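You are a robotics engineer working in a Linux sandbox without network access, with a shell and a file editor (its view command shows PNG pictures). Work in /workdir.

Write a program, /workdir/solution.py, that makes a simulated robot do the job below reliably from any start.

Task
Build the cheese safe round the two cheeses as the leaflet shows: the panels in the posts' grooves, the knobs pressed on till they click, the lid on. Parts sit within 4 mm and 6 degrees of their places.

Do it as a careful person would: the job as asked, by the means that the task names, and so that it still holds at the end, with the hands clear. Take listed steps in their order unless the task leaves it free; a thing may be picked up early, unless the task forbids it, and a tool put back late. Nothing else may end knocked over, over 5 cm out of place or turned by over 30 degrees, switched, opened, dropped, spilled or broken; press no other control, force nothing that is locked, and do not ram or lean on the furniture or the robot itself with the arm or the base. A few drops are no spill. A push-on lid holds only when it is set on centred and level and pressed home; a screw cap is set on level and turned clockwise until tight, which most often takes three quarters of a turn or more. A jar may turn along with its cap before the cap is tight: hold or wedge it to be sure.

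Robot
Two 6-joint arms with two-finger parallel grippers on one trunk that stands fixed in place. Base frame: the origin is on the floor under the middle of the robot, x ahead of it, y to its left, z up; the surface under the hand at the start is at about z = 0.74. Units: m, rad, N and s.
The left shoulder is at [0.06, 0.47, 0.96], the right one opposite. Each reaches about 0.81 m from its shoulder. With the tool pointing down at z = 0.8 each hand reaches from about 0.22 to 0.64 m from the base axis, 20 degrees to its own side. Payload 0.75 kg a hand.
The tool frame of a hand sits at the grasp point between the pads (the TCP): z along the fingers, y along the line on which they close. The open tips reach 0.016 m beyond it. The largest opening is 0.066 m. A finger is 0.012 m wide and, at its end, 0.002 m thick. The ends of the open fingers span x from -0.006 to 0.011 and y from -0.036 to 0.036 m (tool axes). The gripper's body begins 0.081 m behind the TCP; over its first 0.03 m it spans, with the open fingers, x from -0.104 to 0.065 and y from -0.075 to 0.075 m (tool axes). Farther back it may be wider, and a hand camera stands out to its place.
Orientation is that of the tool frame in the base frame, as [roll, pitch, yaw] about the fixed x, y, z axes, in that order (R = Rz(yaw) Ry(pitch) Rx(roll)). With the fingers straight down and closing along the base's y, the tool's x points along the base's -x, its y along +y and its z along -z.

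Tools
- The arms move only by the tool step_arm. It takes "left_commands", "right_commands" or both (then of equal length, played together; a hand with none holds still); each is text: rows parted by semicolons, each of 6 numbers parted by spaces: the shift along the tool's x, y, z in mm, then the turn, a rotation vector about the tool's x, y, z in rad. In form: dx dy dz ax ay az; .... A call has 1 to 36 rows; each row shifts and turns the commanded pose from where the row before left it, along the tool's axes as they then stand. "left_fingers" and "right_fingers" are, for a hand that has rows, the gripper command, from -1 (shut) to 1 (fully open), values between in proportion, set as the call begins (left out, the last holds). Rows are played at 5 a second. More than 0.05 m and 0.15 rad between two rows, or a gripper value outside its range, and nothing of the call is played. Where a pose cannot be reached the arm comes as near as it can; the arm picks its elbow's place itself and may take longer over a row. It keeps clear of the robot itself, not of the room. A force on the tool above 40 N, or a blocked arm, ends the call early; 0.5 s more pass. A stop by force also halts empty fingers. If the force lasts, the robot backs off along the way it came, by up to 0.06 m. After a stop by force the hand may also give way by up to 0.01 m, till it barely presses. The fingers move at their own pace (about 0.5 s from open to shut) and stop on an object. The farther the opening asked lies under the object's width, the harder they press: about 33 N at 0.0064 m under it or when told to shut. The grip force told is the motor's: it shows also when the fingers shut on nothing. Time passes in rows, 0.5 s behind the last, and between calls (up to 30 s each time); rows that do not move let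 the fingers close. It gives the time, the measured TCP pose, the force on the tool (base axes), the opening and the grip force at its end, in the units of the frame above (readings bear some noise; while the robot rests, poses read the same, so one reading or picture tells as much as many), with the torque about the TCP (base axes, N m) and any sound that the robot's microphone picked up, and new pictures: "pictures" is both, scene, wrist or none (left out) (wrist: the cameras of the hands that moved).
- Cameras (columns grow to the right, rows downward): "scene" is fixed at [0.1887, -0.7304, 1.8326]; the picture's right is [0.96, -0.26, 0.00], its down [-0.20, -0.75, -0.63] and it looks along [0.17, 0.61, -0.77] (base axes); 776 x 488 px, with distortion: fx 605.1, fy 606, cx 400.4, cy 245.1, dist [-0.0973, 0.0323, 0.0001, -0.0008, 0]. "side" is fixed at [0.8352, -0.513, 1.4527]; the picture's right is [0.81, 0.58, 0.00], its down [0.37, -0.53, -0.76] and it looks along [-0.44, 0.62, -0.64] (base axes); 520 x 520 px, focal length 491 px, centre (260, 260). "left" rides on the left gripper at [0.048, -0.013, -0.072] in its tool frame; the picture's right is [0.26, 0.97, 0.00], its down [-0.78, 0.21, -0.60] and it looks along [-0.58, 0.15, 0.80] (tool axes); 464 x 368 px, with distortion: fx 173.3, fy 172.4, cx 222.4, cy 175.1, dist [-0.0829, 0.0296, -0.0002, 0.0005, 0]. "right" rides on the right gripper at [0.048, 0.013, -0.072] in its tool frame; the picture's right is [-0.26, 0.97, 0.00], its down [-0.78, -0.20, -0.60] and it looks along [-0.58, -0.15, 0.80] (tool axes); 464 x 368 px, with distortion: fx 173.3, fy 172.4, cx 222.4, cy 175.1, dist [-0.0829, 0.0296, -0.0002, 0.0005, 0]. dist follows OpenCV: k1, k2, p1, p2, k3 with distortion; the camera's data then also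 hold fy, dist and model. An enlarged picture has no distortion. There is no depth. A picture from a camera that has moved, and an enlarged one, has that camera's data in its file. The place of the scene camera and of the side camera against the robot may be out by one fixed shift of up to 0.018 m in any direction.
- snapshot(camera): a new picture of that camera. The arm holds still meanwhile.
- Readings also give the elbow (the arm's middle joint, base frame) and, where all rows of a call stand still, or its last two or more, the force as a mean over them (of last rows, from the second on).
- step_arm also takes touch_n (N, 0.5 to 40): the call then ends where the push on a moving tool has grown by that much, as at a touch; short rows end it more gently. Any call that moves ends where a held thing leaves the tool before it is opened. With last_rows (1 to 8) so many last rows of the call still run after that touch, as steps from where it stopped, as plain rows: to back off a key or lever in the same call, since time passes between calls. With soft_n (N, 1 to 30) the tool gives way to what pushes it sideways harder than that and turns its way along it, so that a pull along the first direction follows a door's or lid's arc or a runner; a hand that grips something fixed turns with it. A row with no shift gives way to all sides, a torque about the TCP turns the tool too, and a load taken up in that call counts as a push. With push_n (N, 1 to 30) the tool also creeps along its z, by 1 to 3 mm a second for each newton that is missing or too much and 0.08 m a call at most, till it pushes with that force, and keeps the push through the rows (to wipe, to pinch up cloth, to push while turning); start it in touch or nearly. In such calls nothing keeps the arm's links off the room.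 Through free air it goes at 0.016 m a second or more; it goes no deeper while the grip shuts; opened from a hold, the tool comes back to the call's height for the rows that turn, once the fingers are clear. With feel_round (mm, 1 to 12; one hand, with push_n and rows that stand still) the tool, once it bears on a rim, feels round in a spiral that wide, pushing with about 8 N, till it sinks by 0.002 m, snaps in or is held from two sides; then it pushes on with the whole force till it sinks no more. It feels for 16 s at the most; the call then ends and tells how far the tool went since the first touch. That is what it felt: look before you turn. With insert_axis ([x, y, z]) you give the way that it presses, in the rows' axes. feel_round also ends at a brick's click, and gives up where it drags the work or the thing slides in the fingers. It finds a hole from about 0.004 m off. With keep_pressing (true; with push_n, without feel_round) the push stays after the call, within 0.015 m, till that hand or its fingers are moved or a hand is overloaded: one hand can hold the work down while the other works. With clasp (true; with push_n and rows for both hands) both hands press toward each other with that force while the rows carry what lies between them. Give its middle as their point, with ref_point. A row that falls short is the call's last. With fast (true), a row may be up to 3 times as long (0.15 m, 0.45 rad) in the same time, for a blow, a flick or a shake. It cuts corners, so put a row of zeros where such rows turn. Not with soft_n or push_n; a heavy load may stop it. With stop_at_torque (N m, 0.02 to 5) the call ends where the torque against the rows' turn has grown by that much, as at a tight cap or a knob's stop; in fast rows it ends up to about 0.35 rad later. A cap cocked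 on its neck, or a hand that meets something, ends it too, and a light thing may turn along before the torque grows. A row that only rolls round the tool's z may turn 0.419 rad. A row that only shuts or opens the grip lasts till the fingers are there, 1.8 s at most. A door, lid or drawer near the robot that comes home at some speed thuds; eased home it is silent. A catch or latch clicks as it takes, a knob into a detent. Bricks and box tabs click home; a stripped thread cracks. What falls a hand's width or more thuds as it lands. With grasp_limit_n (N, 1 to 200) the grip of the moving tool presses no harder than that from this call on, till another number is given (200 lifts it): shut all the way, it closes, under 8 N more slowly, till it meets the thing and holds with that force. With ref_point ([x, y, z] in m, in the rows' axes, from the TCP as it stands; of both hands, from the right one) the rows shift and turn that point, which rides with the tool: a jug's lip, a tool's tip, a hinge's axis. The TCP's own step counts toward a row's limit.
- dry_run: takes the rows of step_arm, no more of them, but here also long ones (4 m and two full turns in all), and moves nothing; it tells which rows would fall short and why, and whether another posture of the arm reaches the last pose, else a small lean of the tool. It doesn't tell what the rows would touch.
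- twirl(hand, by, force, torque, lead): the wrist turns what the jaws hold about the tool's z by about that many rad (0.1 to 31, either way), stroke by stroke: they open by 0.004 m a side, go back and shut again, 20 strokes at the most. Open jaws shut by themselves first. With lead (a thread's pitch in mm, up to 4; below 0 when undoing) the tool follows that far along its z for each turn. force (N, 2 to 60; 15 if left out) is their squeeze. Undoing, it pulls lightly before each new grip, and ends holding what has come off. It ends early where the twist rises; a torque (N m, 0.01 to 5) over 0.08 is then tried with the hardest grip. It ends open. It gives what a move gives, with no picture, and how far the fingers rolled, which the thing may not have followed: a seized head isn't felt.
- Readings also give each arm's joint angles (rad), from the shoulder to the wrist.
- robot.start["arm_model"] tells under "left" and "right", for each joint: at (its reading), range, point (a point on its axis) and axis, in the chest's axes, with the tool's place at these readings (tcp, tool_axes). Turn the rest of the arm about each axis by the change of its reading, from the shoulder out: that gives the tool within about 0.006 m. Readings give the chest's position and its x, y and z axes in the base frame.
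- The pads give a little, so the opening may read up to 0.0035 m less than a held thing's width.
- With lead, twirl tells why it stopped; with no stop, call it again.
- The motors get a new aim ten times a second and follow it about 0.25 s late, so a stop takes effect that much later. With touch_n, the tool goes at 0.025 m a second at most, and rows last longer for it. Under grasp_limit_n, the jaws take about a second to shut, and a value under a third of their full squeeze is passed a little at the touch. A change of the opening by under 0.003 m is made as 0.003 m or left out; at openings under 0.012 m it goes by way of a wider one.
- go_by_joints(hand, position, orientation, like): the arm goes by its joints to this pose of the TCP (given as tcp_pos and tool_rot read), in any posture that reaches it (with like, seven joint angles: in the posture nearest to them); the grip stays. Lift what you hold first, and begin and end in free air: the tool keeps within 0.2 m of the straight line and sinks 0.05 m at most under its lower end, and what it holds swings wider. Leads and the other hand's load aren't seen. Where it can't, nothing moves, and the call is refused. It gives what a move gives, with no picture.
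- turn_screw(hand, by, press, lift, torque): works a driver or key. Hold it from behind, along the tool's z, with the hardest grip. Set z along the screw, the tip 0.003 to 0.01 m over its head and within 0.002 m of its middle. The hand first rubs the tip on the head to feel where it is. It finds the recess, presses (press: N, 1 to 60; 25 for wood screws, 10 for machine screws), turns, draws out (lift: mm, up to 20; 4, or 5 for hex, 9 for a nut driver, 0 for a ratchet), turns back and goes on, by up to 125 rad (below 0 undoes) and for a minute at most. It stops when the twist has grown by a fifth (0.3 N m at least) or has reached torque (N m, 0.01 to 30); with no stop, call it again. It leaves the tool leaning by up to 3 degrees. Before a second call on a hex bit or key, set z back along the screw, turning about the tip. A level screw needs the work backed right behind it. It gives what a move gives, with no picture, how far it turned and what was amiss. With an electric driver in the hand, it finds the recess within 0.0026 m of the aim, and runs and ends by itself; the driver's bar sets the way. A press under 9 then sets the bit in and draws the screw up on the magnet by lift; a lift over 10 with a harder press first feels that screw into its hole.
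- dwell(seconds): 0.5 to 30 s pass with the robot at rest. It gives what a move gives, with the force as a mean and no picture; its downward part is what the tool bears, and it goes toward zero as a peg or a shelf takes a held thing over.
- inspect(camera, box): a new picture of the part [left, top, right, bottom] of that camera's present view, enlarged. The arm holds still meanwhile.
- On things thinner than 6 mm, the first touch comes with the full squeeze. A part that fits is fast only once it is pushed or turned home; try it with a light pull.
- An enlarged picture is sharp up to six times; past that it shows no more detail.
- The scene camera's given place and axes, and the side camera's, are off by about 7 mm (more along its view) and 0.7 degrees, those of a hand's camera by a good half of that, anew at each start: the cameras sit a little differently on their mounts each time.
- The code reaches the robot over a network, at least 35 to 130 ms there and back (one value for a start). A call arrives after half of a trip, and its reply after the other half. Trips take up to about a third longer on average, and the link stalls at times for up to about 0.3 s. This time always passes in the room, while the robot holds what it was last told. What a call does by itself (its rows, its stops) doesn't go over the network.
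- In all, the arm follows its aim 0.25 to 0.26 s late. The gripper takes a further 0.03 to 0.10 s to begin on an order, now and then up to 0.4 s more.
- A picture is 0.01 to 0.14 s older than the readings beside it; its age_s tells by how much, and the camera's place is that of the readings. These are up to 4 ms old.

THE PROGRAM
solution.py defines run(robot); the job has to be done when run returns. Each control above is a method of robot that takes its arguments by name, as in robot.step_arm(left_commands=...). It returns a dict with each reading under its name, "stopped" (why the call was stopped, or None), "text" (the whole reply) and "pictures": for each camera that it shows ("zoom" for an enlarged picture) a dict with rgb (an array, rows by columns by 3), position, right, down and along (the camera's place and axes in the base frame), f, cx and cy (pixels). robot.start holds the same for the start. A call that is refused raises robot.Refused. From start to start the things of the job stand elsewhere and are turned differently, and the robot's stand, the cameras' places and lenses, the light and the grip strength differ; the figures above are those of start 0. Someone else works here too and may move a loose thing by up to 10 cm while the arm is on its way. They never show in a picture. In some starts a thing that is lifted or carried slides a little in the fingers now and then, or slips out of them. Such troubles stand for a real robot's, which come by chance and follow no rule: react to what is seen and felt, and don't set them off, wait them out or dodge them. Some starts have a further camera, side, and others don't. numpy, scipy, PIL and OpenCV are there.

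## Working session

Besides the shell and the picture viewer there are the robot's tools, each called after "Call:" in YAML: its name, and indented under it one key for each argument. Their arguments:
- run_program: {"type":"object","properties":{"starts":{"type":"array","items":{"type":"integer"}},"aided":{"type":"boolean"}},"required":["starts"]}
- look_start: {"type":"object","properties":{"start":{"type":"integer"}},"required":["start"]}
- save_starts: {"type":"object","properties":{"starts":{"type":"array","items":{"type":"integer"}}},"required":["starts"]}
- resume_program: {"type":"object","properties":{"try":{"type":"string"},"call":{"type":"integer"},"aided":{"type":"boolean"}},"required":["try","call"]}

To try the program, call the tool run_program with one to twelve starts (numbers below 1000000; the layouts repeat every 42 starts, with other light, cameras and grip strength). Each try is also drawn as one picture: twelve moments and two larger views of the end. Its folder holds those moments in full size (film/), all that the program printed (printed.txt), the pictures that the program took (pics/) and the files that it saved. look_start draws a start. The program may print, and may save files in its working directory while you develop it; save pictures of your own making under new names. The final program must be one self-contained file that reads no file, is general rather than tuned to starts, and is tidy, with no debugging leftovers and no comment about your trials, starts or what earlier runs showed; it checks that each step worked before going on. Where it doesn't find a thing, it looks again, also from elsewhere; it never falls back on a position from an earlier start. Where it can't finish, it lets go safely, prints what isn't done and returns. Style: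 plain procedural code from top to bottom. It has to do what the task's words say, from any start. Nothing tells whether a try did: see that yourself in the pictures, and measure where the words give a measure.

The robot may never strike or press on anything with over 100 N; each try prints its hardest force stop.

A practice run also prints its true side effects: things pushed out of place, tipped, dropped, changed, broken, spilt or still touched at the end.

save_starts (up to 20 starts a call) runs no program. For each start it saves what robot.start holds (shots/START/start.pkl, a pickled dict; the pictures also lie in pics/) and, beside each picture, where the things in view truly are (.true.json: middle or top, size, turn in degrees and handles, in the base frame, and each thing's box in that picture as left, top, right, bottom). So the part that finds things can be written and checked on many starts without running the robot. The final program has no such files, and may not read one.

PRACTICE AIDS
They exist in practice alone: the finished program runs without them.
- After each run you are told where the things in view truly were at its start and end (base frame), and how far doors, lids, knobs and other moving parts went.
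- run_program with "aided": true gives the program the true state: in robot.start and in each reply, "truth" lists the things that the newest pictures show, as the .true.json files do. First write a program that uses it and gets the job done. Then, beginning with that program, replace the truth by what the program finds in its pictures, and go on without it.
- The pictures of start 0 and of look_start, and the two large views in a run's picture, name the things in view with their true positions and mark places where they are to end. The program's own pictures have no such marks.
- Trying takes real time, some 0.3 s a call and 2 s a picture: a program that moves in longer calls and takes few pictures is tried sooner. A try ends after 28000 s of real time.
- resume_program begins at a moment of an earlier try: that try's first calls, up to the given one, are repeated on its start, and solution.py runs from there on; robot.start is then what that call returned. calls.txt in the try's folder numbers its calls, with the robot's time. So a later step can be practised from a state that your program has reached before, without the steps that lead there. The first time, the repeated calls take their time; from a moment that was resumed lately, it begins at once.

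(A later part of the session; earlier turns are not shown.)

```bash
cd /workdir/dev/src && cat 00_head.py 10_geometry.py 20_shapes.py 30_arm.py
```

```text
"""Builds the cheese safe as its leaflet shows.

The arms are first calibrated against the base, as the hand cameras see it.  The parts are found by colour and
measured by fitting edge models to the pictures.  The base is slid to where the arms reach all of it.  Then each
part is picked, measured in the hand, set in and checked: saucers, cheeses, posts, panels, frame, knobs and lid.
"""
import functools
import itertools

import cv2
import numpy as np
from scipy.optimize import least_squares
from scipy.spatial import ConvexHull
from scipy.spatial.transform import Rotation

TABLE = 0.74
MM = 0.001
HANDS = ('left', 'right')
OTHER = {'left': 'right', 'right': 'left'}

LINK = {}      # the robot and its last reply
ARM = {}       # per hand: joints, calibration, friction, what it holds
CAMERA = {}    # per camera: lens, place, colour of the table
THINGS = []    # everything that is known on the table
ROOM = {}      # fixed obstacles


class Trouble(Exception):
    """A step did not work as planned."""
# ---------------------------------------------------------------- geometry

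def rx(a):
    c, s = np.cos(a), np.sin(a)
    return np.array([[1, 0, 0], [0, c, -s], [0, s, c]])


def ry(a):
    c, s = np.cos(a), np.sin(a)
    return np.array([[c, 0, s], [0, 1, 0], [-s, 0, c]])


def rz(a):
    c, s = np.cos(a), np.sin(a)
    return np.array([[c, -s, 0], [s, c, 0], [0, 0, 1]])


def pose(R=None, p=(0, 0, 0)):
    T = np.eye(4)
    if R is not None:
        T[:3, :3] = R
    T[:3, 3] = p
    return T


def shift(x=0.0, y=0.0, z=0.0):
    return pose(None, (x, y, z))


def inv(T):
    return pose(T[:3, :3].T, -T[:3, :3].T @ T[:3, 3])


def apply(T, X):
    return X @ T[:3, :3].T + T[:3, 3]


def twist(x):
    """The pose with shift x[:3] and rotation vector x[3:]."""
    return pose(cv2.Rodrigues(np.array(x[3:], float))[0], x[:3])


def untwist(T):
    return np.r_[T[:3, 3], Rotation.from_matrix(T[:3, :3]).as_rotvec()]


def between(A, B, share):
    return A @ twist(untwist(inv(A) @ B) * share)


def yaw_of(T):
    return np.arctan2(T[1, 0] - T[0, 1], T[0, 0] + T[1, 1])


def lean_of(T):
    return np.arccos(np.clip(T[2, 2], -1, 1))


def norm(v):
    return np.linalg.norm(v, axis=-1)


def unit(v):
    return v / np.maximum(norm(v), 1e-12)[..., None]


def downward(point, yaw=0.0, tilt=0.0):
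    """Tool pose with the fingers down, closing level; tilt leans them towards the heading yaw."""
    return pose(rz(yaw) @ ry(np.pi - tilt), point)
# ---------------------------------------------------------------- shapes (drawn in mm)
# A shape has edges (two ends and two face normals) to fit to pictures, convex solids that hide and
# collide, and points on its skin that are tested against the solids of other shapes.

WOOD, YELLOW, RED, GREEN, DARK, BARE = range(6)
FACES = 28


def square(half, z, at=(0, 0), half_y=None):
    half_y = half if half_y is None else half_y
    return np.array([[at[0] + i * half, at[1] + j * half_y, z] for i, j in ((1, -1), (1, 1), (-1, 1), (-1, -1))], float)


def circle(radius, z, at=(0, 0), n=36):
    a = np.arange(n) * 2 * np.pi / n
    return np.c_[at[0] + radius * np.cos(a), at[1] + radius * np.sin(a), np.full(n, z)]


def block(low, high):
    return np.array(list(itertools.product(*zip(low, high))), float)


def loft(loops, first=-1, last=1):
    """Edges of the skin through the loops; first and last tell whether the end faces look up or down."""
    L = np.array(loops, float)
    N, n = np.roll(L, -1, 1), L.shape[1]
    F = unit(np.cross(N[1:] - L[:-1], L[1:] - N[:-1]))
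    C = np.concatenate([np.tile((0, 0, first), (1, n, 1)), F, np.tile((0, 0, last), (1, n, 1))])
    around = np.stack([L, N, C[:-1], C[1:]], 2).reshape(-1, 4, 3)
    along = np.stack([L[:-1], L[1:], F, np.roll(F, 1, 1)], 2).reshape(-1, 4, 3)
    return np.concatenate([around, along])


def lathe(profile, at=(0, 0), first=-1, last=1):
    return loft([circle(r, z, at) for r, z in profile], first, last)


def drums(profile):
    return [np.r_[circle(*a, n=12), circle(*b, n=12)] for a, b in zip(profile, profile[1:])]


def fourfold(items):
    return [np.array(item, float) @ rz(k * np.pi / 2).T for k in range(4) for item in items]


def make_shape(hulls, skins=(), gap=8, smooth=None):
    """hulls: the corners of each solid; skins: (colour, edges) pairs; gap: spacing of the skin points.

    Skins of the colour smooth show only their outlines.
    """
    planes, balls, points = [], [], []
    for corners in hulls:
        hull = ConvexHull(corners)
        faces = np.unique(np.round(hull.equations, 5) + 0.0, axis=0)
        planes.append(np.r_[faces, np.tile((0, 0, 0, -1e4), (FACES - len(faces), 1))])
        middle = (corners.min(0) + corners.max(0)) / 2
        balls.append(np.r_[middle, norm(corners - middle).max()])
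        for a, b, c in corners[hull.simplices]:
            n = int(min(max(norm(a - b), norm(b - c), norm(c - a)) / gap, 24)) + 1
            points += [(i * a + j * b + (n - i - j) * c) / n for i in range(n + 1) for j in range(n + 1 - i)]
    points = np.array(points)
    points = points[np.argsort(-norm(points - points.mean(0)), kind='stable')]
    points = points[np.unique(np.round(points / gap), axis=0, return_index=True)[1]]
    edges = np.concatenate([e for _, e in skins] + [np.zeros((0, 4, 3))])
    tint = np.array([tint for tint, e in skins for _ in e], int)
    return dict(planes=np.array(planes) * (1, 1, 1, MM), balls=np.array(balls) * MM, points=points * MM,
                corners=np.concatenate(hulls) * MM, edges=edges * np.array([MM, MM, 1, 1])[:, None],
                tint=tint, sharp=((edges[:, 2] * edges[:, 3]).sum(1) < 0.85) & (tint != smooth))


def base_shape():
    wall = lambda z: np.concatenate(fourfold([[(76.7, -69.7, z), (76.7, 69.7, z), (69.7, 69.7, z)]]))
    wood = [loft([square(100.1, 1), square(100.1, 27.8)]), loft([wall(27.8), wall(10)], 1)]
    wood += fourfold([loft([square(9, 27.8, (85, 85)), square(7.4, 26, (85, 85))], 1)[:4]])
    rings = [lathe([(35.2, 10.2), (35.2, 13.3), (31.9, 13.3), (31.9, 10.2)], (a, a), -1, -1) for a in (31, -31)]
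    hulls = [block((-100, -100, 0), (100, 100, 10))]
    hulls += fourfold([block((76.5, -70, 0), (100, 70, 28)), block((69.5, 69.5, 0), (100, 100, 28))])
    return make_shape(hulls, [(WOOD, e) for e in wood] + [(GREEN, e) for e in rings], 14, GREEN)


def frame_shape():
    wood = [loft([square(100, 0), square(100, 12)]), loft([square(70, 12), square(70, 0)], 1, -1)]
    wood += fourfold([loft([square(6.8, 12, (85, 85)), square(4.8, 10, (85, 85))], 1)[:4]])
    return make_shape(fourfold([block((70, -100, 0), (100, 100, 12))]), [(WOOD, e) for e in wood], 14)


def post_shape():
    """Its origin is at the shoulder; the grooves face +x and +y."""
    section = lambda g, z: np.array([(x, y, z) for x, y in (
        (13, -13), (13, -g), (6, -g), (6, g), (13, g), (13, 13),
        (g, 13), (g, 6), (-g, 6), (-g, 13), (-13, 13), (-13, -13))], float)
    peg = [(4, 116), (4, 136), (1, 139)]
    wood = [loft([section(3.6, 0), section(3.6, 112), section(5.5, 116)]),
            loft([square(7, -17), square(7, 0)]), lathe(peg, first=1)]
    hulls = [block((-13, -13, 0), (6, 6, 116)), block((-7, -7, -17), (7, 7, 0)), drums(peg)[0]]
    hulls += [np.array([(i * x, j * y, z) for g, z in ((3.6, 0), (3.6, 112), (5.5, 116))
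                        for x in (g, 13) for y in (g, 13)]) for i, j in ((1, 1), (1, -1), (-1, 1))]
    return make_shape(hulls, [(WOOD, e) for e in wood])


def panel_shape():
    """It stands on its lower edge, along x."""
    outline = lambda t: np.array([(x, z, t) for x, z in (
        (76.5, 0), (78.5, 2), (78.5, 113), (76.5, 115), (-76.5, 115), (-78.5, 113), (-78.5, 2), (-76.5, 0))])
    window = loft([square(60.5, t, (0, 57.5), 39.5) for t in (3, -3)], 1, -1)[:8]
    upright = rx(np.pi / 2).T
    green = np.concatenate([loft([outline(-3), outline(3)]), window]) @ upright
    return make_shape([np.r_[outline(-3), outline(3)] @ upright], [(GREEN, green)], 12)


def lid_shape():
    handle = [(10, 14.5), (10, 24), (12.2, 31.8), (9.7, 36), (2, 37)]
    green = [loft([square(68.5, 0), square(68.5, 8)]), loft([square(73.6, 8), square(73.6, 14.5)])]
    hulls = [block((-68.5, -68.5, 0), (68.5, 68.5, 8)), block((-73.6, -73.6, 8), (73.6, 73.6, 14.5))]
    return make_shape(hulls + drums(handle[:4]), [(GREEN, e) for e in green] + [(WOOD, lathe(handle, first=1))], 12)


def saucer_shape():
    rim = [(33 + 1.9 * np.cos(a), 18.4 + 1.9 * np.sin(a)) for a in np.radians(np.arange(-15, 166, 30))]
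    profile = [(29.7, 0), (29.7, 4)] + rim + [(27, 4.5)]
    wall = [(29.5, 0), (34.8, 19.5), (31.4, 19.5), (26, 0)]
    hulls = [np.array([(r * np.cos(a), r * np.sin(a), z) for r, z in wall for a in (k * np.pi / 8, (k + 1) * np.pi / 8)])
             for k in range(16)]
    return make_shape(hulls + drums([(30, 0), (30, 4)]), [(RED, lathe(profile))])


def round_shape(tint, profile):
    return make_shape(drums(profile), [(tint, lathe(profile))], 6, tint)


def rack_shape(half_x, half_y):
    edges = loft([square(half_x, 0, half_y=half_y), square(half_x, 22, half_y=half_y)])
    return make_shape([block((-half_x, -half_y, 0), (half_x, half_y, 22))], [(DARK, edges)], 20)


SHAPE = dict(
    base=base_shape(), frame=frame_shape(), post=post_shape(), panel=panel_shape(), lid=lid_shape(),
    saucer=saucer_shape(), post_rack=rack_shape(110, 25), panel_rack=rack_shape(92, 83),
    cheese=round_shape(YELLOW, [(21.3, 0), (23.6, 3.8), (24.3, 20), (24.2, 37), (21.7, 42.5), (18.8, 43.8)]),
    knob=round_shape(RED, [(8.2, 0), (11, 15.3), (10.2, 20), (6, 22)]))

# The arm's own shapes: a finger is drawn for the +y side with its pad at y = 0.
FINGER = make_shape([
    np.r_[block((-3, 0, 16), (8, 2.5, 16)), block((-6, 0, 0), (11, 10, 0)), block((-26, 4, -50), (28, 29, -50))],
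    np.r_[block((-26, 4, -50), (28, 29, -50)), block((-26, 4, -100), (28, 43, -70))]], gap=5)
PALM = make_shape([block((-40, -62, -110), (32, 62, -70)), block((-45, -35, -225), (32, 35, -110)),
                   block((-113, -24, -143), (-45, 24, -94)), block((32, -27, -95), (64, 27, -66))], gap=16)
FOREARM = make_shape([block((-30, -35, -20), (30, 35, 320))], gap=30)
UPPER_ARM = make_shape([block((-30, -45, -30), (80, 45, 320))], gap=30)


def solids(items):
    """The solids of (shape, pose) pairs in the base frame: their face planes and their enclosing balls."""
    planes, balls = [np.zeros((0, FACES, 4))], [np.zeros((0, 4))]
    for shape, T in items:
        normal = shape['planes'][..., :3] @ T[:3, :3].T
        planes.append(np.dstack([normal, shape['planes'][..., 3] - normal @ T[:3, 3]]))
        balls.append(np.c_[apply(T, shape['balls'][:, :3]), shape['balls'][:, 3]])
    return np.concatenate(planes), np.concatenate(balls)


def distances(points, scene, limit=0.03):
    """Each point's distance (at most limit) from the solids; below zero inside one."""
    planes, balls = scene
    near = norm(np.clip(balls[:, :3], points.min(0), points.max(0)) - balls[:, :3]) < balls[:, 3] + limit
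    planes, balls = planes[near], balls[near]
    apart = (points ** 2).sum(1)[:, None] - 2 * points @ balls[:, :3].T + (balls[:, :3] ** 2).sum(1)
    out = np.full(len(points), limit)
    for faces, close in zip(planes, (apart < (balls[:, 3] + limit) ** 2).T):
        out[close] = np.minimum(out[close], (faces[:, :3] @ points[close].T + faces[:, 3:]).max(0))
    return out


def clearance(points, scene, limit=0.03):
    return distances(points, scene, limit).min()


def hidden(points, eye, scene):
    """Which points the solids hide from the eye."""
    planes, balls = scene
    outside = (planes @ np.r_[eye, 1]).max(1) > 0
    planes, balls = planes[outside], balls[outside]
    ray, to_ball = unit(points - eye), balls[:, :3] - eye
    along = ray @ to_ball.T
    i, k = np.nonzero(((to_ball ** 2).sum(1) - along ** 2 < balls[:, 3] ** 2)
                      & (along - balls[:, 3] < norm(points - eye)[:, None]))
    at_point = (planes[k] @ np.c_[points[i], np.ones(len(i))][..., None])[..., 0] + 0.4 * MM
    at_eye = (planes @ np.r_[eye, 1])[k] + 0.4 * MM
    cut = at_point / np.where(at_point == at_eye, 1e-9, at_point - at_eye)
    enter = np.where(at_point > 0, np.where(at_eye > 0, 2, cut), 0).max(1, initial=0)
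    leave = np.where((at_point <= 0) & (at_eye > 0), cut, 1).min(1, initial=1)
    return np.bincount(i[enter < leave], minlength=len(points)) > 0
# ---------------------------------------------------------------- arm model
# Joint vectors are in terms of the readings.  An arm's calibration turns them into true poses: it holds
# joint offsets (6), the camera's shift on the hand (6), the shoulder's shift (6) and each joint's sag (6).

TURN = {'left': -1.0, 'right': 1.0}
SHOULDER = {'left': np.array([0.06, 0.47, 0.96]), 'right': np.array([0.06, -0.47, 0.96])}
ELBOW_OUT, LINK_LENGTH, HAND_LENGTH = 0.05955, 0.3, 0.1998
JOINT_LOW = np.array([-1.7, -1.2, 0.42, -2.3, 0.25, -2.9])
JOINT_HIGH = np.array([2.2, 1.12, 2.7, 2.3, 2.05, 2.9])
CALIBRATION_SPREAD = np.r_[0.02, 0.01, 0.01, [0.05] * 3, 0.003, 0.003, 0.007, [0.005] * 3,
                           0.008, 0.008, 0.003, [0.004] * 3, 1e-5, 0.0005, 0.001, [0.003] * 3]
OPENING = 0.066


def links(hand, q):
    """Poses of upper arm, forearm and tool of the ideal arm."""
    s = TURN[hand]
    upper = pose(rz(s * q[0]) @ ry(q[1]), SHOULDER[hand])
    fore = upper @ pose(ry(q[2]), (ELBOW_OUT, 0, LINK_LENGTH))
    R = rz(s * q[3]) @ ry(q[4]) @ rz(s * q[5])
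    return upper, fore, fore @ pose(R, R[:, 2] * HAND_LENGTH + (0, 0, LINK_LENGTH))


def joint_axes(hand, q):
    """A point on each joint's axis, the axes, and the tool pose of the ideal arm."""
    s = TURN[hand]
    upper, fore, tool = links(hand, q)
    wrist = tool[:3, 3] - HAND_LENGTH * tool[:3, 2]
    points = np.array([upper[:3, 3], upper[:3, 3], fore[:3, 3], wrist, wrist, wrist])
    pitch = fore[:3, :3] @ rz(s * q[3])[:, 1]
    return points, np.array([(0, 0, s), upper[:3, 1], upper[:3, 1], s * fore[:3, 2], pitch, s * tool[:3, 2]]), tool


def weight_torque(hand, q):
    points, axes, tool = joint_axes(hand, q)
    upper = points[1] + 0.7 * (points[2] - points[1])
    fore = (points[2] + points[3]) / 2
    palm = points[3] + 0.09 * tool[:3, 2] - 0.01 * tool[:3, 0]
    arm = 0.9 * (palm - points)
    arm[:3] += 0.8 * (fore - points[:3])
    arm[:2] += 0.8 * (upper - points[:2])
    return 9.81 * (axes[:, 1] * arm[:, 0] - axes[:, 0] * arm[:, 1])


def ideal_joints(hand, T):
    """Joints of the ideal arm (elbow up, wrist bent down) for a tool pose, or None out of reach."""
    s = TURN[hand]
    w = T[:3, 3] - HAND_LENGTH * T[:3, 2] - SHOULDER[hand]
    a, b, crook = np.hypot(ELBOW_OUT, LINK_LENGTH), LINK_LENGTH, np.arctan2(ELBOW_OUT, LINK_LENGTH)
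    c = (w @ w - a * a - b * b) / (2 * a * b)
    if abs(c) > 1:
        return None
    heading, bend = np.arctan2(w[1], w[0]), np.arccos(c)
    rise = np.arctan2(np.hypot(w[0], w[1]), w[2]) - np.arctan2(b * np.sin(bend), a + b * c)
    M = (rz(heading) @ ry(rise + bend)).T @ T[:3, :3]
    return np.array([s * heading, rise - crook, bend + crook, s * np.arctan2(M[1, 2], M[0, 2]),
                     np.arccos(np.clip(M[2, 2], -1, 1)), s * np.arctan2(M[2, 1], -M[2, 0])])


def root_of(hand, cal):
    return pose(None, SHOULDER[hand]) @ twist(cal[12:18]) @ pose(None, -SHOULDER[hand])


def tool_at(hand, q=None, cal=None):
    """The true tool pose at these joint readings (the present ones if left out)."""
    q = ARM[hand]['q'] if q is None else q
    cal = ARM[hand]['cal'] if cal is None else cal
    return root_of(hand, cal) @ links(hand, q + cal[:6] + cal[18:] * weight_torque(hand, q))[2]


def eye_of(hand, cal=None):
    """The hand camera's pose in the tool frame."""
    return CAMERA[hand]['mount'] @ twist((ARM[hand]['cal'] if cal is None else cal)[6:12])


def joints_for(hand, T, slack=0.0):
    """The joint readings that put the tool truly at T, or None beyond the joints' working range."""
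    cal = ARM[hand]['cal']
    q = ideal_joints(hand, inv(root_of(hand, cal)) @ T)
    if q is None:
        return None
    q = q - cal[:6]
    q = q - cal[18:] * weight_torque(hand, q)
    return q if np.all(q > JOINT_LOW - slack) and np.all(q < JOINT_HIGH + slack) else None


def finger_shapes(T, width):
    mirror = pose(np.diag([1.0, -1.0, 1.0]))
    return [(FINGER, T @ shift(y=width / 2)), (FINGER, T @ mirror @ shift(y=width / 2))]


def arm_shapes(hand):
    arm, T = ARM[hand], tool_at(hand)
    upper, fore, _ = links(hand, arm['q'])
    return finger_shapes(T, arm['width']) + [(PALM, T), (FOREARM, fore), (UPPER_ARM, upper)]


def read_tool(reply, hand):
    return pose(Rotation.from_euler('xyz', reply[hand + '_tool_rot']).as_matrix(), reply[hand + '_tcp_pos'])


def take_readings(reply):
    """Notes a reply.  The coarse joint readings are refined with the tool pose; held things move along."""
    LINK['reply'] = reply
    for hand in HANDS:
        q = np.delete(np.array(reply[hand + '_joint angles'], float), 2)
        points, axes, tool = joint_axes(hand, q)
        seen = read_tool(reply, hand)
        miss = np.r_[seen[:3, 3] - tool[:3, 3], untwist(seen @ inv(tool))[3:]]
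        noise = np.repeat([0.15 * MM, 0.001], 3)
        J = np.c_[np.cross(axes, tool[:3, 3] - points), axes].T / noise[:, None]
        q += np.linalg.solve(J.T @ J + np.eye(6) / 0.0006 ** 2, J.T @ (miss / noise))
        ARM[hand].update(q=q, width=reply[hand + '_gripper_width'])
        if ARM[hand]['held']:
            ARM[hand]['held']['pose'] = tool_at(hand) @ ARM[hand]['grip']
    return reply
```

```bash
cd /workdir/dev/src && cat 40_vision.py 45_search.py
```

```text
# ---------------------------------------------------------------- pictures

def lens_of(picture):
    return dict(f=np.array([picture['f'], picture.get('fy', picture['f'])]), dist=picture.get('dist'),
                centre=np.array([picture['cx'], picture['cy']]), size=np.array(picture['rgb'].shape[1::-1]))


def place_of(picture):
    axes = np.array([picture['right'], picture['down'], picture['along']]).T
    return pose(Rotation.from_matrix(axes).as_matrix(), picture['position'])


def pixels(lens, points):
    """Pixels of points given in the camera's frame; far outside the picture for those out of sight."""
    xy = points[:, :2] / np.maximum(points[:, 2:], 1e-4)
    if lens['dist'] is not None:
        k1, k2, p1, p2, _ = lens['dist']
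        x, y = np.clip(xy, -3, 3).T
        r2 = x * x + y * y
        g = 1 + k1 * r2 + k2 * r2 * r2
        xy = np.c_[x * g + 2 * p1 * x * y + p2 * (r2 + 2 * x * x), y * g + p1 * (r2 + 2 * y * y) + 2 * p2 * x * y]
    return np.where(points[:, 2:] > 0.005, np.clip(xy * lens['f'] + lens['centre'], -1e4, 1e4), -1e4)


def inside(lens, uv, border=3):
    return np.all((uv > border) & (uv < lens['size'] - 1 - border), 1)


def camera_pose(name, q=None):
    return tool_at(name, q) @ eye_of(name) if name in HANDS else CAMERA[name]['pose']


def take_picture(name, points=None, border=8):
    """A picture from a camera: its whole view, or enlarged round the points (None if they are out of sight)."""
    if points is None:
        picture = LINK['robot'].snapshot(camera=name)['pictures'][name]
    else:
        lens = CAMERA[name]['lens']
        uv = pixels(lens, apply(inv(camera_pose(name)), points))
        uv = uv[inside(lens, uv, -20)]
        if len(uv) < 3:
            return None
        low, high = uv.min(0) - border, uv.max(0) + border
        half = np.maximum((high - low) / 2, lens['size'] / 12)
        low, high = np.maximum((low + high) / 2 - half, 0), np.minimum((low + high) / 2 + half, lens['size'])
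        picture = LINK['robot'].inspect(camera=name, box=[int(v) for v in (*low, *high)])['pictures']['zoom']
    return dict(name=name, rgb=picture['rgb'], lens=lens_of(picture), pose=camera_pose(name), blurred={},
                q=ARM[name]['q'] if name in HANDS else None, robot=arm_shapes('left') + arm_shapes('right'))


def note_table_colour(picture):
    """The table's colour in a camera's whole view is its white for all later pictures."""
    spots = np.array([(x, y, TABLE) for x in np.arange(0.3, 0.68, 0.01) for y in np.arange(-0.4, 0.7, 0.01)])
    uv = pixels(picture['lens'], apply(inv(picture['pose']), spots))
    u, v = uv[inside(picture['lens'], uv)].astype(int).T
    rgb = picture['rgb'][v, u] + 2.0
    pale = (rgb.min(1) > 0.6 * rgb.max(1)) & (rgb.max(1) > 70)
    CAMERA[picture['name']]['white'] = np.median(rgb[pale], 0) if pale.sum() > 50 else np.array([160.0, 150, 135])


def colours(picture):
    """How much each pixel looks like wood, yellow, red, green, dark and the bare table."""
    if 'colours' not in picture:
        rgb = (cv2.GaussianBlur(picture['rgb'].astype(np.float32), (0, 0), 0.7) + 2) / CAMERA[picture['name']]['white']
        r, g, b = np.moveaxis(rgb, 2, 0)
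        hue = np.degrees(np.arctan2(0.866 * (g - b), r - (g + b) / 2))
        hue = np.where(hue < -90, hue + 360, hue)
        value = rgb.max(2)
        strength = 1 - rgb.min(2) / value
        band = lambda *edges: np.interp(hue, edges, (0, 1, 1, 0))
        vivid = np.interp(strength, (0.25, 0.42), (0, 1)) * np.interp(value, (0.08, 0.16), (0, 1))
        green = np.interp(strength, (0.14, 0.28), (0, 1)) * np.interp(value, (0.05, 0.1), (0, 1)) * band(80, 110, 185, 205)
        pale = (1 - vivid) * (1 - green)
        lit = np.interp(value, (0.36, 0.56), (0, 1))
        picture['colours'] = np.dstack([vivid * band(12, 21, 45, 54), vivid * band(26, 34, 65, 75),
                                        vivid * band(-25, -12, 17, 25), green, pale * (1 - lit), pale * lit]).astype(np.float32)
    return picture['colours']


def blurred(picture, level):
    """The picture with shadows evened out and colour stressed, blurred for a search at this level."""
    if level not in picture['blurred']:
        root = np.sqrt(cv2.GaussianBlur(picture['rgb'].astype(np.float32), (0, 0), 0.7 * 2 ** level) + 4)
        picture['blurred'][level] = 2 * root - root.mean(2, keepdims=True)
    return picture['blurred'][level]


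# ---------------------------------------------------------------- fitting edge models

def shapes_of(things):
    return [(SHAPE[thing['kind']], thing['pose']) for thing in things]


def edge_samples(items, picture, others, most=700):
    """Points on the edges of (shape, pose) pairs that the picture should show.

    Gives the points, their pixels, the edge normals in the picture (pointing into the shape) and their colours.
    """
    lens, view, eye = picture['lens'], inv(picture['pose']), picture['pose'][:3, 3]
    E = np.concatenate([np.concatenate([apply(T, s['edges'][:, :2]), s['edges'][:, 2:] @ T[:3, :3].T], 1) for s, T in items])
    tint = np.concatenate([shape['tint'] for shape, _ in items])
    facing = (E[:, 2:] * unit(eye - E[:, :2].mean(1))[:, None]).sum(2)
    shown = (facing.prod(1) < 0) | np.concatenate([shape['sharp'] for shape, _ in items]) & (facing.min(1) > 0)
    E, tint = E[shown], tint[shown]
    length = norm(unit(E[:, 0] - eye) - unit(E[:, 1] - eye)) * lens['f'][0]
    total = np.r_[0, np.cumsum(length)]
    at = np.arange(0.5, total[-1], max(np.clip(total[-1] / 40, 1, 3), total[-1] / (4 * most)))
    k = np.searchsorted(total, at) - 1
    X = E[k, 0] + (E[k, 1] - E[k, 0]) * ((at - total[k]) / length[k])[:, None]
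    keep = np.flatnonzero(inside(lens, pixels(lens, apply(view, X))))
    keep = keep[~hidden(X[keep], eye, solids(items + others + picture['robot']))]
    keep = keep[::len(keep) // most + 1]
    X, k = X[keep], k[keep]
    uv = pixels(lens, apply(view, X))
    normal = unit(pixels(lens, apply(view, X + 1e-4 * unit(E[k, 1] - E[k, 0]))) - uv)[:, ::-1] * (1, -1)
    inward = pixels(lens, apply(view, X - 1e-4 * (E[k, 2] + E[k, 3]))) - uv
    return X, uv, normal * np.where((normal * inward).sum(1) < 0, -1, 1)[:, None], tint[k]


def tint_at(picture, uv, tint):
    u, v = np.moveaxis(np.clip(np.round(uv), 0, picture['lens']['size'] - 1).astype(int), -1, 0)
    return colours(picture)[v, u, tint]


def edge_candidates(picture, uv, normal, tint, sigma):
    """The strongest picture edges along each normal, within 3 sigma: their offsets (pixels) and weights."""
    level = int(max(0, np.ceil(np.log2(sigma / 3))))
    step = 0.5 * 2 ** level
    n = int(3 * sigma / step) + 6
    offsets = np.arange(-n, n + 1) * step
    profile = 0
    for aside in (-3 * step, 0, 3 * step):
        g = (uv[:, None] + normal[:, None] * offsets[:, None] + aside * normal[:, None, ::-1] * (1, -1)).astype(np.float32)
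        profile = profile + cv2.remap(blurred(picture, level), g[..., 0], g[..., 1], cv2.INTER_LINEAR,
                                      borderMode=cv2.BORDER_REPLICATE) / 3
    slope = norm(profile[:, 2:] - profile[:, :-2])
    before, here, after = slope[:, :-2], slope[:, 1:-1], slope[:, 2:]
    peaks = np.where((here > before) & (here >= after) & (here > 0.15), here, 0)
    best = np.argsort(-peaks, 1)[:, :5]
    before, peaks, after = (np.take_along_axis(a, best, 1) for a in (before, peaks, after))
    found = offsets[2:-2][best] + (peaks > 0) * 0.5 * step * (before - after) / np.minimum(before - 2 * peaks + after, -1e-6)
    own = tint_at(picture, uv[:, None] + normal[:, None] * (found + 1 + 2 * step)[..., None], tint[:, None])
    return found, np.minimum(peaks, 1) * (0.25 + 0.75 * own)


def fit_edges(items, pictures, frame, spread, others=(), widths=(4, 2.5, 1.5, 1, 0.6, 0.4, 0.3), gauge=None):
    """Moves the (shape, pose) pairs as one body till their edges lie on those in the pictures.

    spread: how far the body may be off along and about the axes of frame; widths: the search widths in mm.
    Pictures from other cameras than gauge may be off by a shift of their own.  Gives the motion, the share of
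    the edge points that were matched (the worst over the level directions), the share that has the right colour,
    and the information on the motion.
    """
    size = 6 + 2 * len(pictures)
    prior = np.diag(1 / np.r_[spread, np.repeat([1e-6 if gauge in (None, p['name']) else 1.5 * MM for p in pictures], 2)] ** 2)
    x, result = np.zeros(size), dict(motion=np.eye(4), match=0.0, colour=0.0, count=0, info=np.zeros((6, 6)))
    for width in widths:
        motion, parts = frame @ twist(x[:6]) @ inv(frame), []
        moved = [(shape, motion @ T) for shape, T in items]
        for i, picture in enumerate(pictures):
            X, uv, normal, tint = edge_samples(moved, picture, list(others))
            if len(X) < 12:
                continue
            seen = apply(inv(picture['pose']), X)
            scale = picture['lens']['f'][0] / seen[:, 2:]
            uv = uv + x[6 + 2 * i:8 + 2 * i] * scale
            sigma = max(0.8, width * MM * np.median(scale))
            found, weight = edge_candidates(picture, uv, normal, tint, sigma)
            push = (np.c_[normal, -(normal * seen[:, :2]).sum(1) / seen[:, 2]] * scale) @ picture['pose'][:3, :3].T @ frame[:3, :3]
            J = np.zeros((len(X), size))
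            J[:, :6] = np.c_[push, np.cross(apply(inv(frame), X) - x[:3], push)]
            J[:, 6 + 2 * i:8 + 2 * i] = normal * scale
            parts.append((J / sigma, found / sigma, weight, tint_at(picture, uv + 2 * normal, tint)))
        if not parts:
            return result
        J, found, weight, own = (np.concatenate(a) for a in zip(*parts))
        step = np.zeros(size)
        for _ in range(6):
            w = weight * np.exp(-0.5 * (found - (J @ step)[:, None]) ** 2)
            w /= w.sum(1, keepdims=True) + 0.08
            info = J.T @ (J * w.sum(1)[:, None]) / 6
            step = np.linalg.solve(info + prior, J.T @ (w * found).sum(1) / 6 - prior @ x)
        x[:3], x[6:] = x[:3] + step[:3], x[6:] + step[6:]
        x[3:6] = untwist(twist(step[:6]) @ twist(x[:6]))[3:]
        info[6:, 6:] += prior[6:, 6:]
        even = np.linalg.eigvals(np.linalg.solve(J[:, :2].T @ J[:, :2] + np.eye(2), 6 * info[:2, :2])).real.min()
        result = dict(motion=frame @ twist(x[:6]) @ inv(frame), match=even, colour=own.mean(), count=len(own),
                      info=info[:6, :6] - info[:6, 6:] @ np.linalg.solve(info[6:, 6:], info[6:, :6]))
    return result
# ---------------------------------------------------------------- searching by colour

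CELL = 2.5 * MM
WHOLE_TABLE = (0.18, -0.62, 0.84, 0.88)
TINT = dict(base=WOOD, frame=WOOD, post=WOOD, panel=GREEN, lid=GREEN, saucer=RED, knob=RED, cheese=YELLOW,
            post_rack=DARK, panel_rack=DARK)


def around(point, reach):
    return point[0] - reach, point[1] - reach, point[0] + reach, point[1] + reach


def free_of_robot(picture):
    """A coarse mask (one cell for 8 pixels each way) of where the arms do not stand in the picture."""
    if 'free' not in picture:
        lens = picture['lens']
        u, v = np.meshgrid(np.arange(4.0, lens['size'][0] + 8, 8), np.arange(4.0, lens['size'][1] + 8, 8))
        xy = (np.c_[u.ravel(), v.ravel()] - lens['centre']) / lens['f']
        xy = cv2.undistortPoints(xy[:, None], np.eye(3), lens['dist'])[:, 0]
        far = apply(picture['pose'], 2 * np.c_[xy, np.ones(len(xy))])
        picture['free'] = ~hidden(far, picture['pose'][:3, 3], solids(picture['robot'])).reshape(u.shape)
    return picture['free']


def layer(pictures, tint, z, area, known):
    """For a level grid at height z: from -1 where some view sees past it to 1 where all views show the colour.

    Pixels that show one of the known things are left out.
    """
    x, y = np.meshgrid(np.arange(area[0], area[2], CELL), np.arange(area[1], area[3], CELL))
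    points = np.c_[x.ravel(), y.ravel(), np.full(x.size, z)]
    yes, no = np.zeros(x.size), np.zeros(x.size)
    for picture in pictures:
        uv = pixels(picture['lens'], apply(inv(picture['pose']), points))
        seen = np.flatnonzero(inside(picture['lens'], uv, 0))
        u, v = np.round(uv[seen]).astype(int).T
        open_to_view = np.ones(picture['rgb'].shape[:2], np.uint8)
        for shape, T in shapes_of(known):
            outline = pixels(picture['lens'], apply(inv(picture['pose']) @ T, shape['corners'] * 1.12))
            if np.abs(outline).max() < 3000:
                cv2.fillConvexPoly(open_to_view, cv2.convexHull(np.round(outline).astype(np.int32)), 0)
        c = colours(picture)[v, u] * (free_of_robot(picture)[v // 8, u // 8] * open_to_view[v, u])[:, None]
        yes[seen] += c[:, tint]
        no[seen] += 3 * c[:, BARE] + 0.6 * (c[:, :BARE].max(1) - c[:, tint])
    return ((yes - no) / (yes + no + 0.5)).reshape(x.shape).astype(np.float32)


def stencil(items, z):
    """A cut through shapes that stand round the origin: positive within them, negative on a rim outside."""
    planes, balls = solids(items)
    n = int(max(norm(apply(T, shape['corners'])[:, :2]).max() for shape, T in items) / CELL) + 6
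    x, y = np.meshgrid(*[np.arange(-n, n + 1) * CELL] * 2)
    points = np.stack([x, y, np.full(x.shape, z), np.ones(x.shape)], 2)
    distance = np.min([(points @ faces.T).max(2) for faces in planes], 0)
    within = distance < 0.5 * MM
    gap = cv2.distanceTransform((~within).astype(np.uint8), cv2.DIST_L2, 3) * CELL
    rim = (gap > 4 * MM) & (gap < 12 * MM)
    return (within / within.sum() - rim / rim.sum()).astype(np.float32)


def search(cuts, pictures, area, yaws, count=1, apart=0.03, known=()):
    """Where shapes fit the colours best, as (score up to 1, level pose) pairs.

    cuts: (colour, height, stencil) triples; the pose carries the stencils' origin to the place found.
    """
    pad = max(len(cut) for _, _, cut in cuts) // 2
    wide = np.array(area) + np.array([-1, -1, 1, 1]) * pad * CELL
    layers = [layer(pictures, tint, z, wide, known) for tint, z, _ in cuts]
    scores = []
    for yaw in yaws:
        total = 0
        for image, (_, _, cut) in zip(layers, cuts):
            turn = cv2.getRotationMatrix2D((len(cut) // 2, len(cut) // 2), -np.degrees(yaw), 1)
            total = total + cv2.filter2D(image, -1, cv2.warpAffine(cut, turn, cut.shape))
        scores.append(total[pad:-pad, pad:-pad] / (2 * len(cuts)))
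    best, which, found = np.max(scores, 0), np.argmax(scores, 0), []
    for _ in range(count):
        j, i = np.unravel_index(best.argmax(), best.shape)
        found.append((float(best[j, i]), pose(rz(yaws[which[j, i]]), (area[0] + i * CELL, area[1] + j * CELL, 0))))
        cv2.circle(best, (int(i), int(j)), int(apart / CELL), -1, -1)
    return found


def cuts_of(things, origin=np.eye(4)):
    """Colour cuts through each kind among the things, with the given level pose as their origin."""
    cuts = []
    for kind in sorted({thing['kind'] for thing in things}):
        items = [(shape, inv(origin) @ T) for shape, T in shapes_of([t for t in things if t['kind'] == kind])]
        heights = apply(items[0][1], items[0][0]['corners'])[:, 2]
        shares = dict(base=[0.2], lid=[0.3], saucer=[0.15], post=[0.45, 0.75], panel=[0.92, 0.97]).get(kind, [0.5])
        for z in heights.min() + np.ptp(heights) * np.array(shares):
            cuts.append((TINT[kind], z, stencil(items, z)))
    return cuts
```

```bash
cd /workdir/dev/src && cat 50_motion.py 60_calibrate.py
```

```text
# ---------------------------------------------------------------- moving

PARK = {'left': downward((0.22, 0.56, 1.08), 0.3), 'right': downward((0.22, -0.56, 1.08), -0.3)}


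def friction_lag(hand, q, way):
    """How far the command has to lead each joint that moves the given way (1 or -1)."""
    load = abs(weight_torque(hand, q)[1])
    ahead = np.array([0.003, 0.008 - 0.0017 * load, 0.004, 0.004, 0.004, 0.004]) + ARM[hand]['lag'][0]
    back = np.array([-0.003, -0.014 - 0.0037 * load, -0.011, -0.004, -0.004, -0.004]) + ARM[hand]['lag'][1]
    return np.where(way > 0, ahead, back)


def send(hand, aims, fingers=None, **options):
    """Commands a series of joint aims, one row each.  Tells whether they were all played."""
    arm, rows = ARM[hand], []
    last = arm['command']
    for aim in aims:
        T = links(hand, aim)[2]
        whole = untwist(inv(last) @ T)
        n = int(max(norm(whole[:3]) / 0.048, norm(whole[3:]) / 0.145)) + 1
        rows += [between(last, T, (k + 1) / n) for k in range(n)]
        last = T
    if fingers is not None:
        options[hand + '_fingers'] = float(np.clip(2 * fingers / OPENING - 1, -1, 1))
    for first in range(0, len(rows), 36):
        poses = [arm['command']] + rows[first:first + 36]
        steps = [untwist(inv(A) @ B) for A, B in zip(poses, poses[1:])]
        options[hand + '_commands'] = ';'.join('%.4f %.4f %.4f %.6f %.6f %.6f' % (*s[:3] / MM, *s[3:]) for s in steps)
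        reply = take_readings(LINK['robot'].step_arm(**options))
        if reply['stopped']:
            arm.update(command=read_tool(reply, hand), aim=arm['q'])
            return False
        arm['command'] = poses[-1]
    arm['aim'] = aims[-1]
    return True


def anchor(hand, q):
    """Goes by joints to q; after that the robot's commanded pose is known exactly."""
    T = links(hand, q)[2]
    take_readings(LINK['robot'].go_by_joints(
        hand=hand, position=T[:3, 3].tolist(), orientation=Rotation.from_matrix(T[:3, :3]).as_euler('xyz').tolist(),
        like=np.insert(q, 2, 0).tolist()))
    ARM[hand].update(command=T, aim=q)


def follow(hand, path, learn=True, **options):
    """Moves through joint vectors, one a row, leading each joint by its friction.  Tells whether it got through."""
    arm = ARM[hand]
    start = mark = arm['q']
    aim, way, aims = arm['aim'], np.zeros(6), []
    for q in path:
        moves = np.abs(q - mark) > 0.0008
        way = np.where(moves, np.sign(q - mark), way)
        lag = friction_lag(hand, q, way)
        if len(path) == 1:
            lag = way * np.maximum(way * lag - 0.0015, way * (aim - mark))
        aim, mark = np.where(moves, q + lag, aim), np.where(moves, q, mark)
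        aims.append(aim)
    if not send(hand, aims + [aim], **options):
        return False
    if learn:
        surplus = np.clip(aim - arm['q'] - friction_lag(hand, arm['q'], way), -0.008, 0.008)
        for side, sign in enumerate((1, -1)):
            arm['lag'][side] += 0.3 * surplus * ((way == sign) & (np.abs(arm['q'] - start) > 0.004))
    return True


def rest(hand, rows=1, **options):
    return send(hand, [ARM[hand]['aim']] * rows, **options)


def travel_of(hand, a, b):
    """Roughly how far the hand and what it holds sweep between two joint vectors."""
    return float(norm((a - b) * (0.5, 0.55, 0.45, 0.25, 0.3, 0.17)))


def straight(hand, A, B, step):
    """Joint vectors along the straight line from one tool pose to another, or None if it leaves the reach."""
    whole = untwist(inv(A) @ B)
    n = int(max(norm(whole[:3]), 0.2 * norm(whole[3:])) / step) + 1
    path = [joints_for(hand, between(A, B, (k + 1) / n), 0.08) for k in range(n)]
    return None if any(q is None for q in path) else path


def glide(hand, T, step=0.012, **options):
    """Moves the tool straight to T.  Tells whether it got through without a stop."""
    path = straight(hand, tool_at(hand), T, step)
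    if path is None:
        raise Trouble('a straight move is out of reach')
    return follow(hand, path, **options)


def settle(hand, T, points=np.zeros((1, 3)), within=0.8 * MM, tries=5):
    """Nudges the joints till the given points of the tool frame lie where they do with the tool at T."""
    for _ in range(tries):
        miss = (apply(tool_at(hand), points) - apply(T, points)) * (1, 1, 0.6)
        if norm(miss).max() < within or not glide(hand, T):
            return


# ---------------------------------------------------------------- keeping clear

def obstacles(hand, leave_out=()):
    """The solids that a hand has to keep clear of."""
    things = [t for t in THINGS if t is not ARM[hand]['held'] and not any(t is s for s in leave_out)]
    return solids(shapes_of(things) + list(ROOM.values()) + arm_shapes(OTHER[hand]))


def hand_points(width, load=None, grip=None):
    """Skin points in the tool frame: of the hand at this opening, and of a thing held at the pose grip."""
    items = finger_shapes(np.eye(4), width) + [(PALM, np.eye(4))]
    if load is not None:
        items.append((SHAPE[load['kind']], grip))
    return np.concatenate([apply(T, shape['points']) for shape, T in items])


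def room_at(hand, q, points, scene):
    forearm = apply(links(hand, q)[1], FOREARM['points'])
    return min(clearance(apply(tool_at(hand, q), points), scene), clearance(forearm, scene))


def find_route(hand, goal, width, wish=0.022):
    """Joint vectors to pass on straight joint moves that lead to goal, if possible wish clear of everything."""
    arm, scene = ARM[hand], obstacles(hand)
    points = hand_points(width, arm['held'], arm['grip'])
    ends = [(q, room_at(hand, q, points, scene)) for q in (arm['q'], goal)]

    def clear(a, b):
        n = int(travel_of(hand, a, b) / 0.015) + 1
        for share in sorted(np.arange(1, n + 1) / n, key=lambda s: (s * 7.3) % 1):
            q = a + (b - a) * share
            need = min([wish] + [room - 0.003 + 0.15 * max(0, travel_of(hand, q, end) - 0.04) for end, room in ends])
            if room_at(hand, q, points, scene) < need:
                return False
        return True

    if clear(arm['q'], goal):
        return [goal]
    trees, random = ([[arm['q']]], [[goal]]), np.random.default_rng(0)
    for attempt in range(240):
        own, other = trees[attempt % 2], trees[1 - attempt % 2]
        branch = own[random.integers(len(own))] if attempt > 40 else own[0]
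        T = tool_at(hand, branch[-1])
        step = random.uniform((-0.03, -0.03, 0.02), (0.03, 0.03, 0.18))
        step += unit((SHOULDER[hand] - T[:3, 3]) * (1, 1, 0)) * random.uniform(-0.02, 0.12) * (attempt > 6)
        q = joints_for(hand, shift(*step) @ T if attempt % 10 < 8 else T @ shift(z=-random.uniform(0.02, 0.08)))
        if q is None or not clear(branch[-1], q):
            continue
        own.append(branch + [q])
        for match in sorted(other, key=lambda b: travel_of(hand, q, b[-1]) - 3 * tool_at(hand, b[-1])[2, 3])[:2]:
            if clear(q, match[-1]):
                route = own[-1] + match[::-1]
                return (route[::-1] if attempt % 2 else route)[1:]
    if wish > 0.01:
        return find_route(hand, goal, width, 0.008)
    raise Trouble('no free way for the %s arm' % hand)


def travel(hand, T, fingers=None):
    """Takes the tool through free air to T, setting off and arriving gently."""
    arm, goal = ARM[hand], joints_for(hand, T, 0.05)
    if goal is None:
        raise Trouble('out of reach for the %s arm' % hand)
    route = np.array([arm['q']] + find_route(hand, goal, max(arm['width'], fingers or 0)))
    marks = np.r_[0, np.cumsum([travel_of(hand, a, b) + 1e-9 for a, b in zip(route, route[1:])])]
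    path, done = [], 0.0
    while done < marks[-1]:
        done += min(0.024 if arm['held'] else 0.034, 0.006 + 0.6 * done, 0.005 + 0.45 * (marks[-1] - done))
        path.append(np.array([np.interp(done, marks, column) for column in route.T]))
    if not follow(hand, path, fingers=fingers):
        raise Trouble('the %s arm was stopped: %s' % (hand, LINK['reply']['stopped']))
    if travel_of(hand, arm['q'], goal) > 0.025:
        anchor(hand, arm['q'])
        raise Trouble('the %s arm did not arrive' % hand)


def park(hand):
    if norm(tool_at(hand)[:3, 3] - PARK[hand][:3, 3]) > 0.05:
        travel(hand, PARK[hand])
# ---------------------------------------------------------------- calibration

def box_shape(low, high):
    return make_shape([block(low, high) / MM], gap=1000), np.eye(4)


def set_up(robot):
    """Notes the start readings and the cameras, and brings both arms to known commands, clear of the table."""
    for state in (LINK, ARM, CAMERA, THINGS, ROOM):
        state.clear()
    LINK['robot'] = robot
    for hand in HANDS:
        ARM[hand] = dict(cal=np.zeros(24), lag=np.zeros((2, 6)), held=None, grip=None)
    take_readings(robot.start)
    for name, picture in robot.start['pictures'].items():
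        CAMERA[name] = dict(lens=lens_of(picture), pose=place_of(picture))
    for hand in HANDS:
        CAMERA[hand]['mount'] = inv(links(hand, ARM[hand]['q'])[2]) @ CAMERA[hand].pop('pose')
    ROOM.update(table=box_shape((0.2, -1, 0), (1.2, 1.2, TABLE)), stand=box_shape((-0.5, -1, 0), (0.18, 1, 0.85)),
                unknown=box_shape((0.2, -1, 0), (1.2, 1.2, TABLE + 0.19)), leaflet=box_shape((0.76, -0.3, 0), (1.2, 0.7, 1.3)))
    for hand in HANDS:
        T = tool_at(hand)
        anchor(hand, joints_for(hand, shift(z=max(0.0, 1.04 - T[2, 3])) @ T, 0.2))
    for hand in HANDS:
        travel(hand, PARK[hand], OPENING)


def gaze(eye, target, hand, roll, aside=0.0, ahead=0.14):
    """A tool pose with its camera at eye and the target in the part of the picture that the fingers leave free."""
    view = unit(target - eye)
    across = unit(np.cross(view, rz(roll)[:, 0]))
    R = np.array([np.cross(across, view), across, view]).T @ rz(np.pi) @ rx(aside) @ ry(ahead)
    return pose(R, eye - R @ eye_of(hand)[:3, 3])


def rough_places(wide, base):
    """Where the base at its known pose may appear in a whole view, if the camera is turned a little on its mount."""
    cuts, eye, turn = cuts_of([new_thing('base')]), wide['pose'][:3, 3], np.eye(4)
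    free_of_robot(wide)
    for reach in (0.09, 0.04, 0.02):
        yaws = yaw_of(base) + np.linspace(-2.2, 2.2, 7) * max(reach, 0.04)
        place = search(cuts, [dict(wide, pose=inv(turn) @ wide['pose'])], around(base[:3, 3], reach), yaws)[0][1]
        known, found = unit(base[:3, 3] - eye), unit(place[:3, 3] + (0, 0, TABLE) - eye)
        step = np.cross(known, found)
        step += known * (yaw_of(inv(base) @ place) - step[2]) * known[2]
        turn = turn @ shift(*eye) @ twist(np.r_[0, 0, 0, step]) @ shift(*-eye)
    return [turn @ base, base]


def fit_base(picture, starts, widths):
    """The best of the base's fits to a picture from several starts."""
    best = None
    for T in starts:
        fit = fit_edges([(SHAPE['base'], T)], [picture], T, [0.012] * 3 + [0.06] * 3, widths=widths)
        if best is None or fit['match'] * fit['colour'] > best['match'] * best['colour']:
            best = dict(fit, pose=fit['motion'] @ T)
        if best['match'] > 0.75:
            break
    return best


def base_sighting(name, wide, starts):
    """Measures the base as a camera sees it, without trusting the camera's place."""
    T = fit_base(wide, starts, (5, 3.5, 2.5, 1.5, 1))['pose']
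    close = take_picture(name, apply(T, SHAPE['base']['corners']), 12)
    if close is None:
        return None
    starts = [T] + starts + [T @ shift(*step) for step in 0.012 * np.r_[np.eye(3), -np.eye(3)]]
    fit = fit_base(close, starts, (4, 2.5, 1.5, 1, 0.6, 0.4, 0.3, 0.3))
    if fit['match'] < 0.66 or fit['colour'] < 0.6 or fit['count'] < 150:
        return None
    spread = np.linalg.inv(fit['info'] + np.eye(6)) + np.diag(np.repeat([0.3 * MM, 0.001], 3) ** 2)
    return dict(q=wide['q'], seen=inv(close['pose']) @ fit['pose'], weight=np.linalg.cholesky(np.linalg.inv(spread)).T)


def solve_calibration(hand, sightings, base, base_free):
    """Fits the arm's calibration, and if free the base's place, to the sightings.  Gives the base and the misfit."""
    spread = np.r_[CALIBRATION_SPREAD, np.array([0.05, 0.05, 0.3]) if base_free else np.full(3, 1e-6)]
    placed = lambda x: base @ pose(rz(x[26]), (x[24], x[25], 0))

    def misfit(x):
        to_base, eye = inv(placed(x)), eye_of(hand, x[:24])
        return np.array([s['weight'] @ untwist(to_base @ tool_at(hand, s['q'], x[:24]) @ eye @ s['seen']) for s in sightings])

    x = least_squares(lambda x: np.r_[misfit(x).ravel(), x / spread], np.r_[ARM[hand]['cal'], 0, 0, 0],
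                      loss='soft_l1', f_scale=2, x_scale=spread, max_nfev=15, ftol=1e-3).x
    ARM[hand]['cal'] = x[:24]
    return placed(x), float(np.median(norm(misfit(x))))


def calibration_views(hand, base, count):
    """Joint vectors, as unlike each other as can be, from which the hand's camera sees the base."""
    random, scene, points, options = np.random.default_rng(1), obstacles(hand), hand_points(OPENING), []
    for _ in range(3000):
        eye = random.uniform((0.2, base[1, 3] - 0.45, 1.04), (0.6, base[1, 3] + 0.4, 1.2))
        if unit(eye - base[:3, 3])[2] > 0.62 and len(options) < 150:
            T = gaze(eye, base[:3, 3], hand, *random.uniform((-np.pi, -0.45, 0.05), (np.pi, 0.45, 0.25)))
            q = joints_for(hand, T, -0.1)
            if q is not None and abs(q[3]) < 1.3 and T[2, 2] < -0.5 and room_at(hand, q, points, scene) > 0.025:
                options.append(q)
    weight, chosen, ordered = np.array([2, 2, 2, 1.5, 1.5, 0.6]), [ARM[hand]['q']], [ARM[hand]['q']]
    while options and len(chosen) <= count:
        chosen.append(max(options, key=lambda q: norm((np.array(chosen) - q) * weight).min()))
    del chosen[0]
    while chosen:
        ordered.append(chosen.pop(int(np.argmin(norm(np.array(chosen) - ordered[-1])))))
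    return ordered[1:]


def first_sight():
    """Looks for the base with the left hand's camera from one place after another."""
    for x, y, ahead in ((0.38, 0.16, 0.46), (0.34, 0.0, 0.46), (0.40, 0.34, 0.48), (0.30, -0.02, 0.44)):
        target = np.array([ahead, y - 0.04, TABLE])
        travel('left', gaze(np.array([x, y + 0.06, 1.16]), target, 'left', 0.0))
        rest('left')
        wide = take_picture('left')
        note_table_colour(wide)
        places = search(cuts_of([new_thing('base')]), [wide], around(target, 0.3), np.radians(np.arange(0, 90, 4)), 2, 0.1)
        sighting = base_sighting('left', wide, [place @ turn @ shift(z=TABLE) for _, place in places for turn in turns(4)[:2]])
        if sighting:
            T = wide['pose'] @ sighting['seen']
            return sighting, pose(rz(yaw_of(T)), (T[0, 3], T[1, 3], TABLE))
    raise Trouble('the base is not in sight')


def calibrate():
    """Calibrates both arms and the fixed cameras against the base.  Gives its pose and the whole views taken."""
    sighting, base = first_sight()
    views = []
    for hand, sightings in (('left', [sighting]), ('right', [])):
        if sightings:
            base = solve_calibration(hand, sightings, base, True)[0]
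        for q in calibration_views(hand, base, 11):
            travel(hand, tool_at(hand, q))
            rest(hand)
            views.append(take_picture(hand))
            if 'white' not in CAMERA[hand]:
                note_table_colour(views[-1])
            sighting = base_sighting(hand, views[-1], rough_places(views[-1], base))
            if sighting:
                sightings.append(sighting)
                base, misfit = solve_calibration(hand, sightings, base, hand == 'left')
        park(hand)
        if len(sightings) < 6 or misfit > 8:
            raise Trouble('the %s arm could not be calibrated' % hand)
    for view in views:
        view['pose'] = camera_pose(view['name'], view['q'])
    for name in [name for name in CAMERA if name not in HANDS]:
        wide = take_picture(name)
        note_table_colour(wide)
        sighting = base_sighting(name, wide, rough_places(wide, base))
        if sighting and norm(untwist(inv(wide['pose']) @ base @ inv(sighting['seen']))) < 0.07:
            wide['pose'] = CAMERA[name]['pose'] = base @ inv(sighting['seen'])
            views.append(wide)
        else:
            del CAMERA[name]
    return base, views
```

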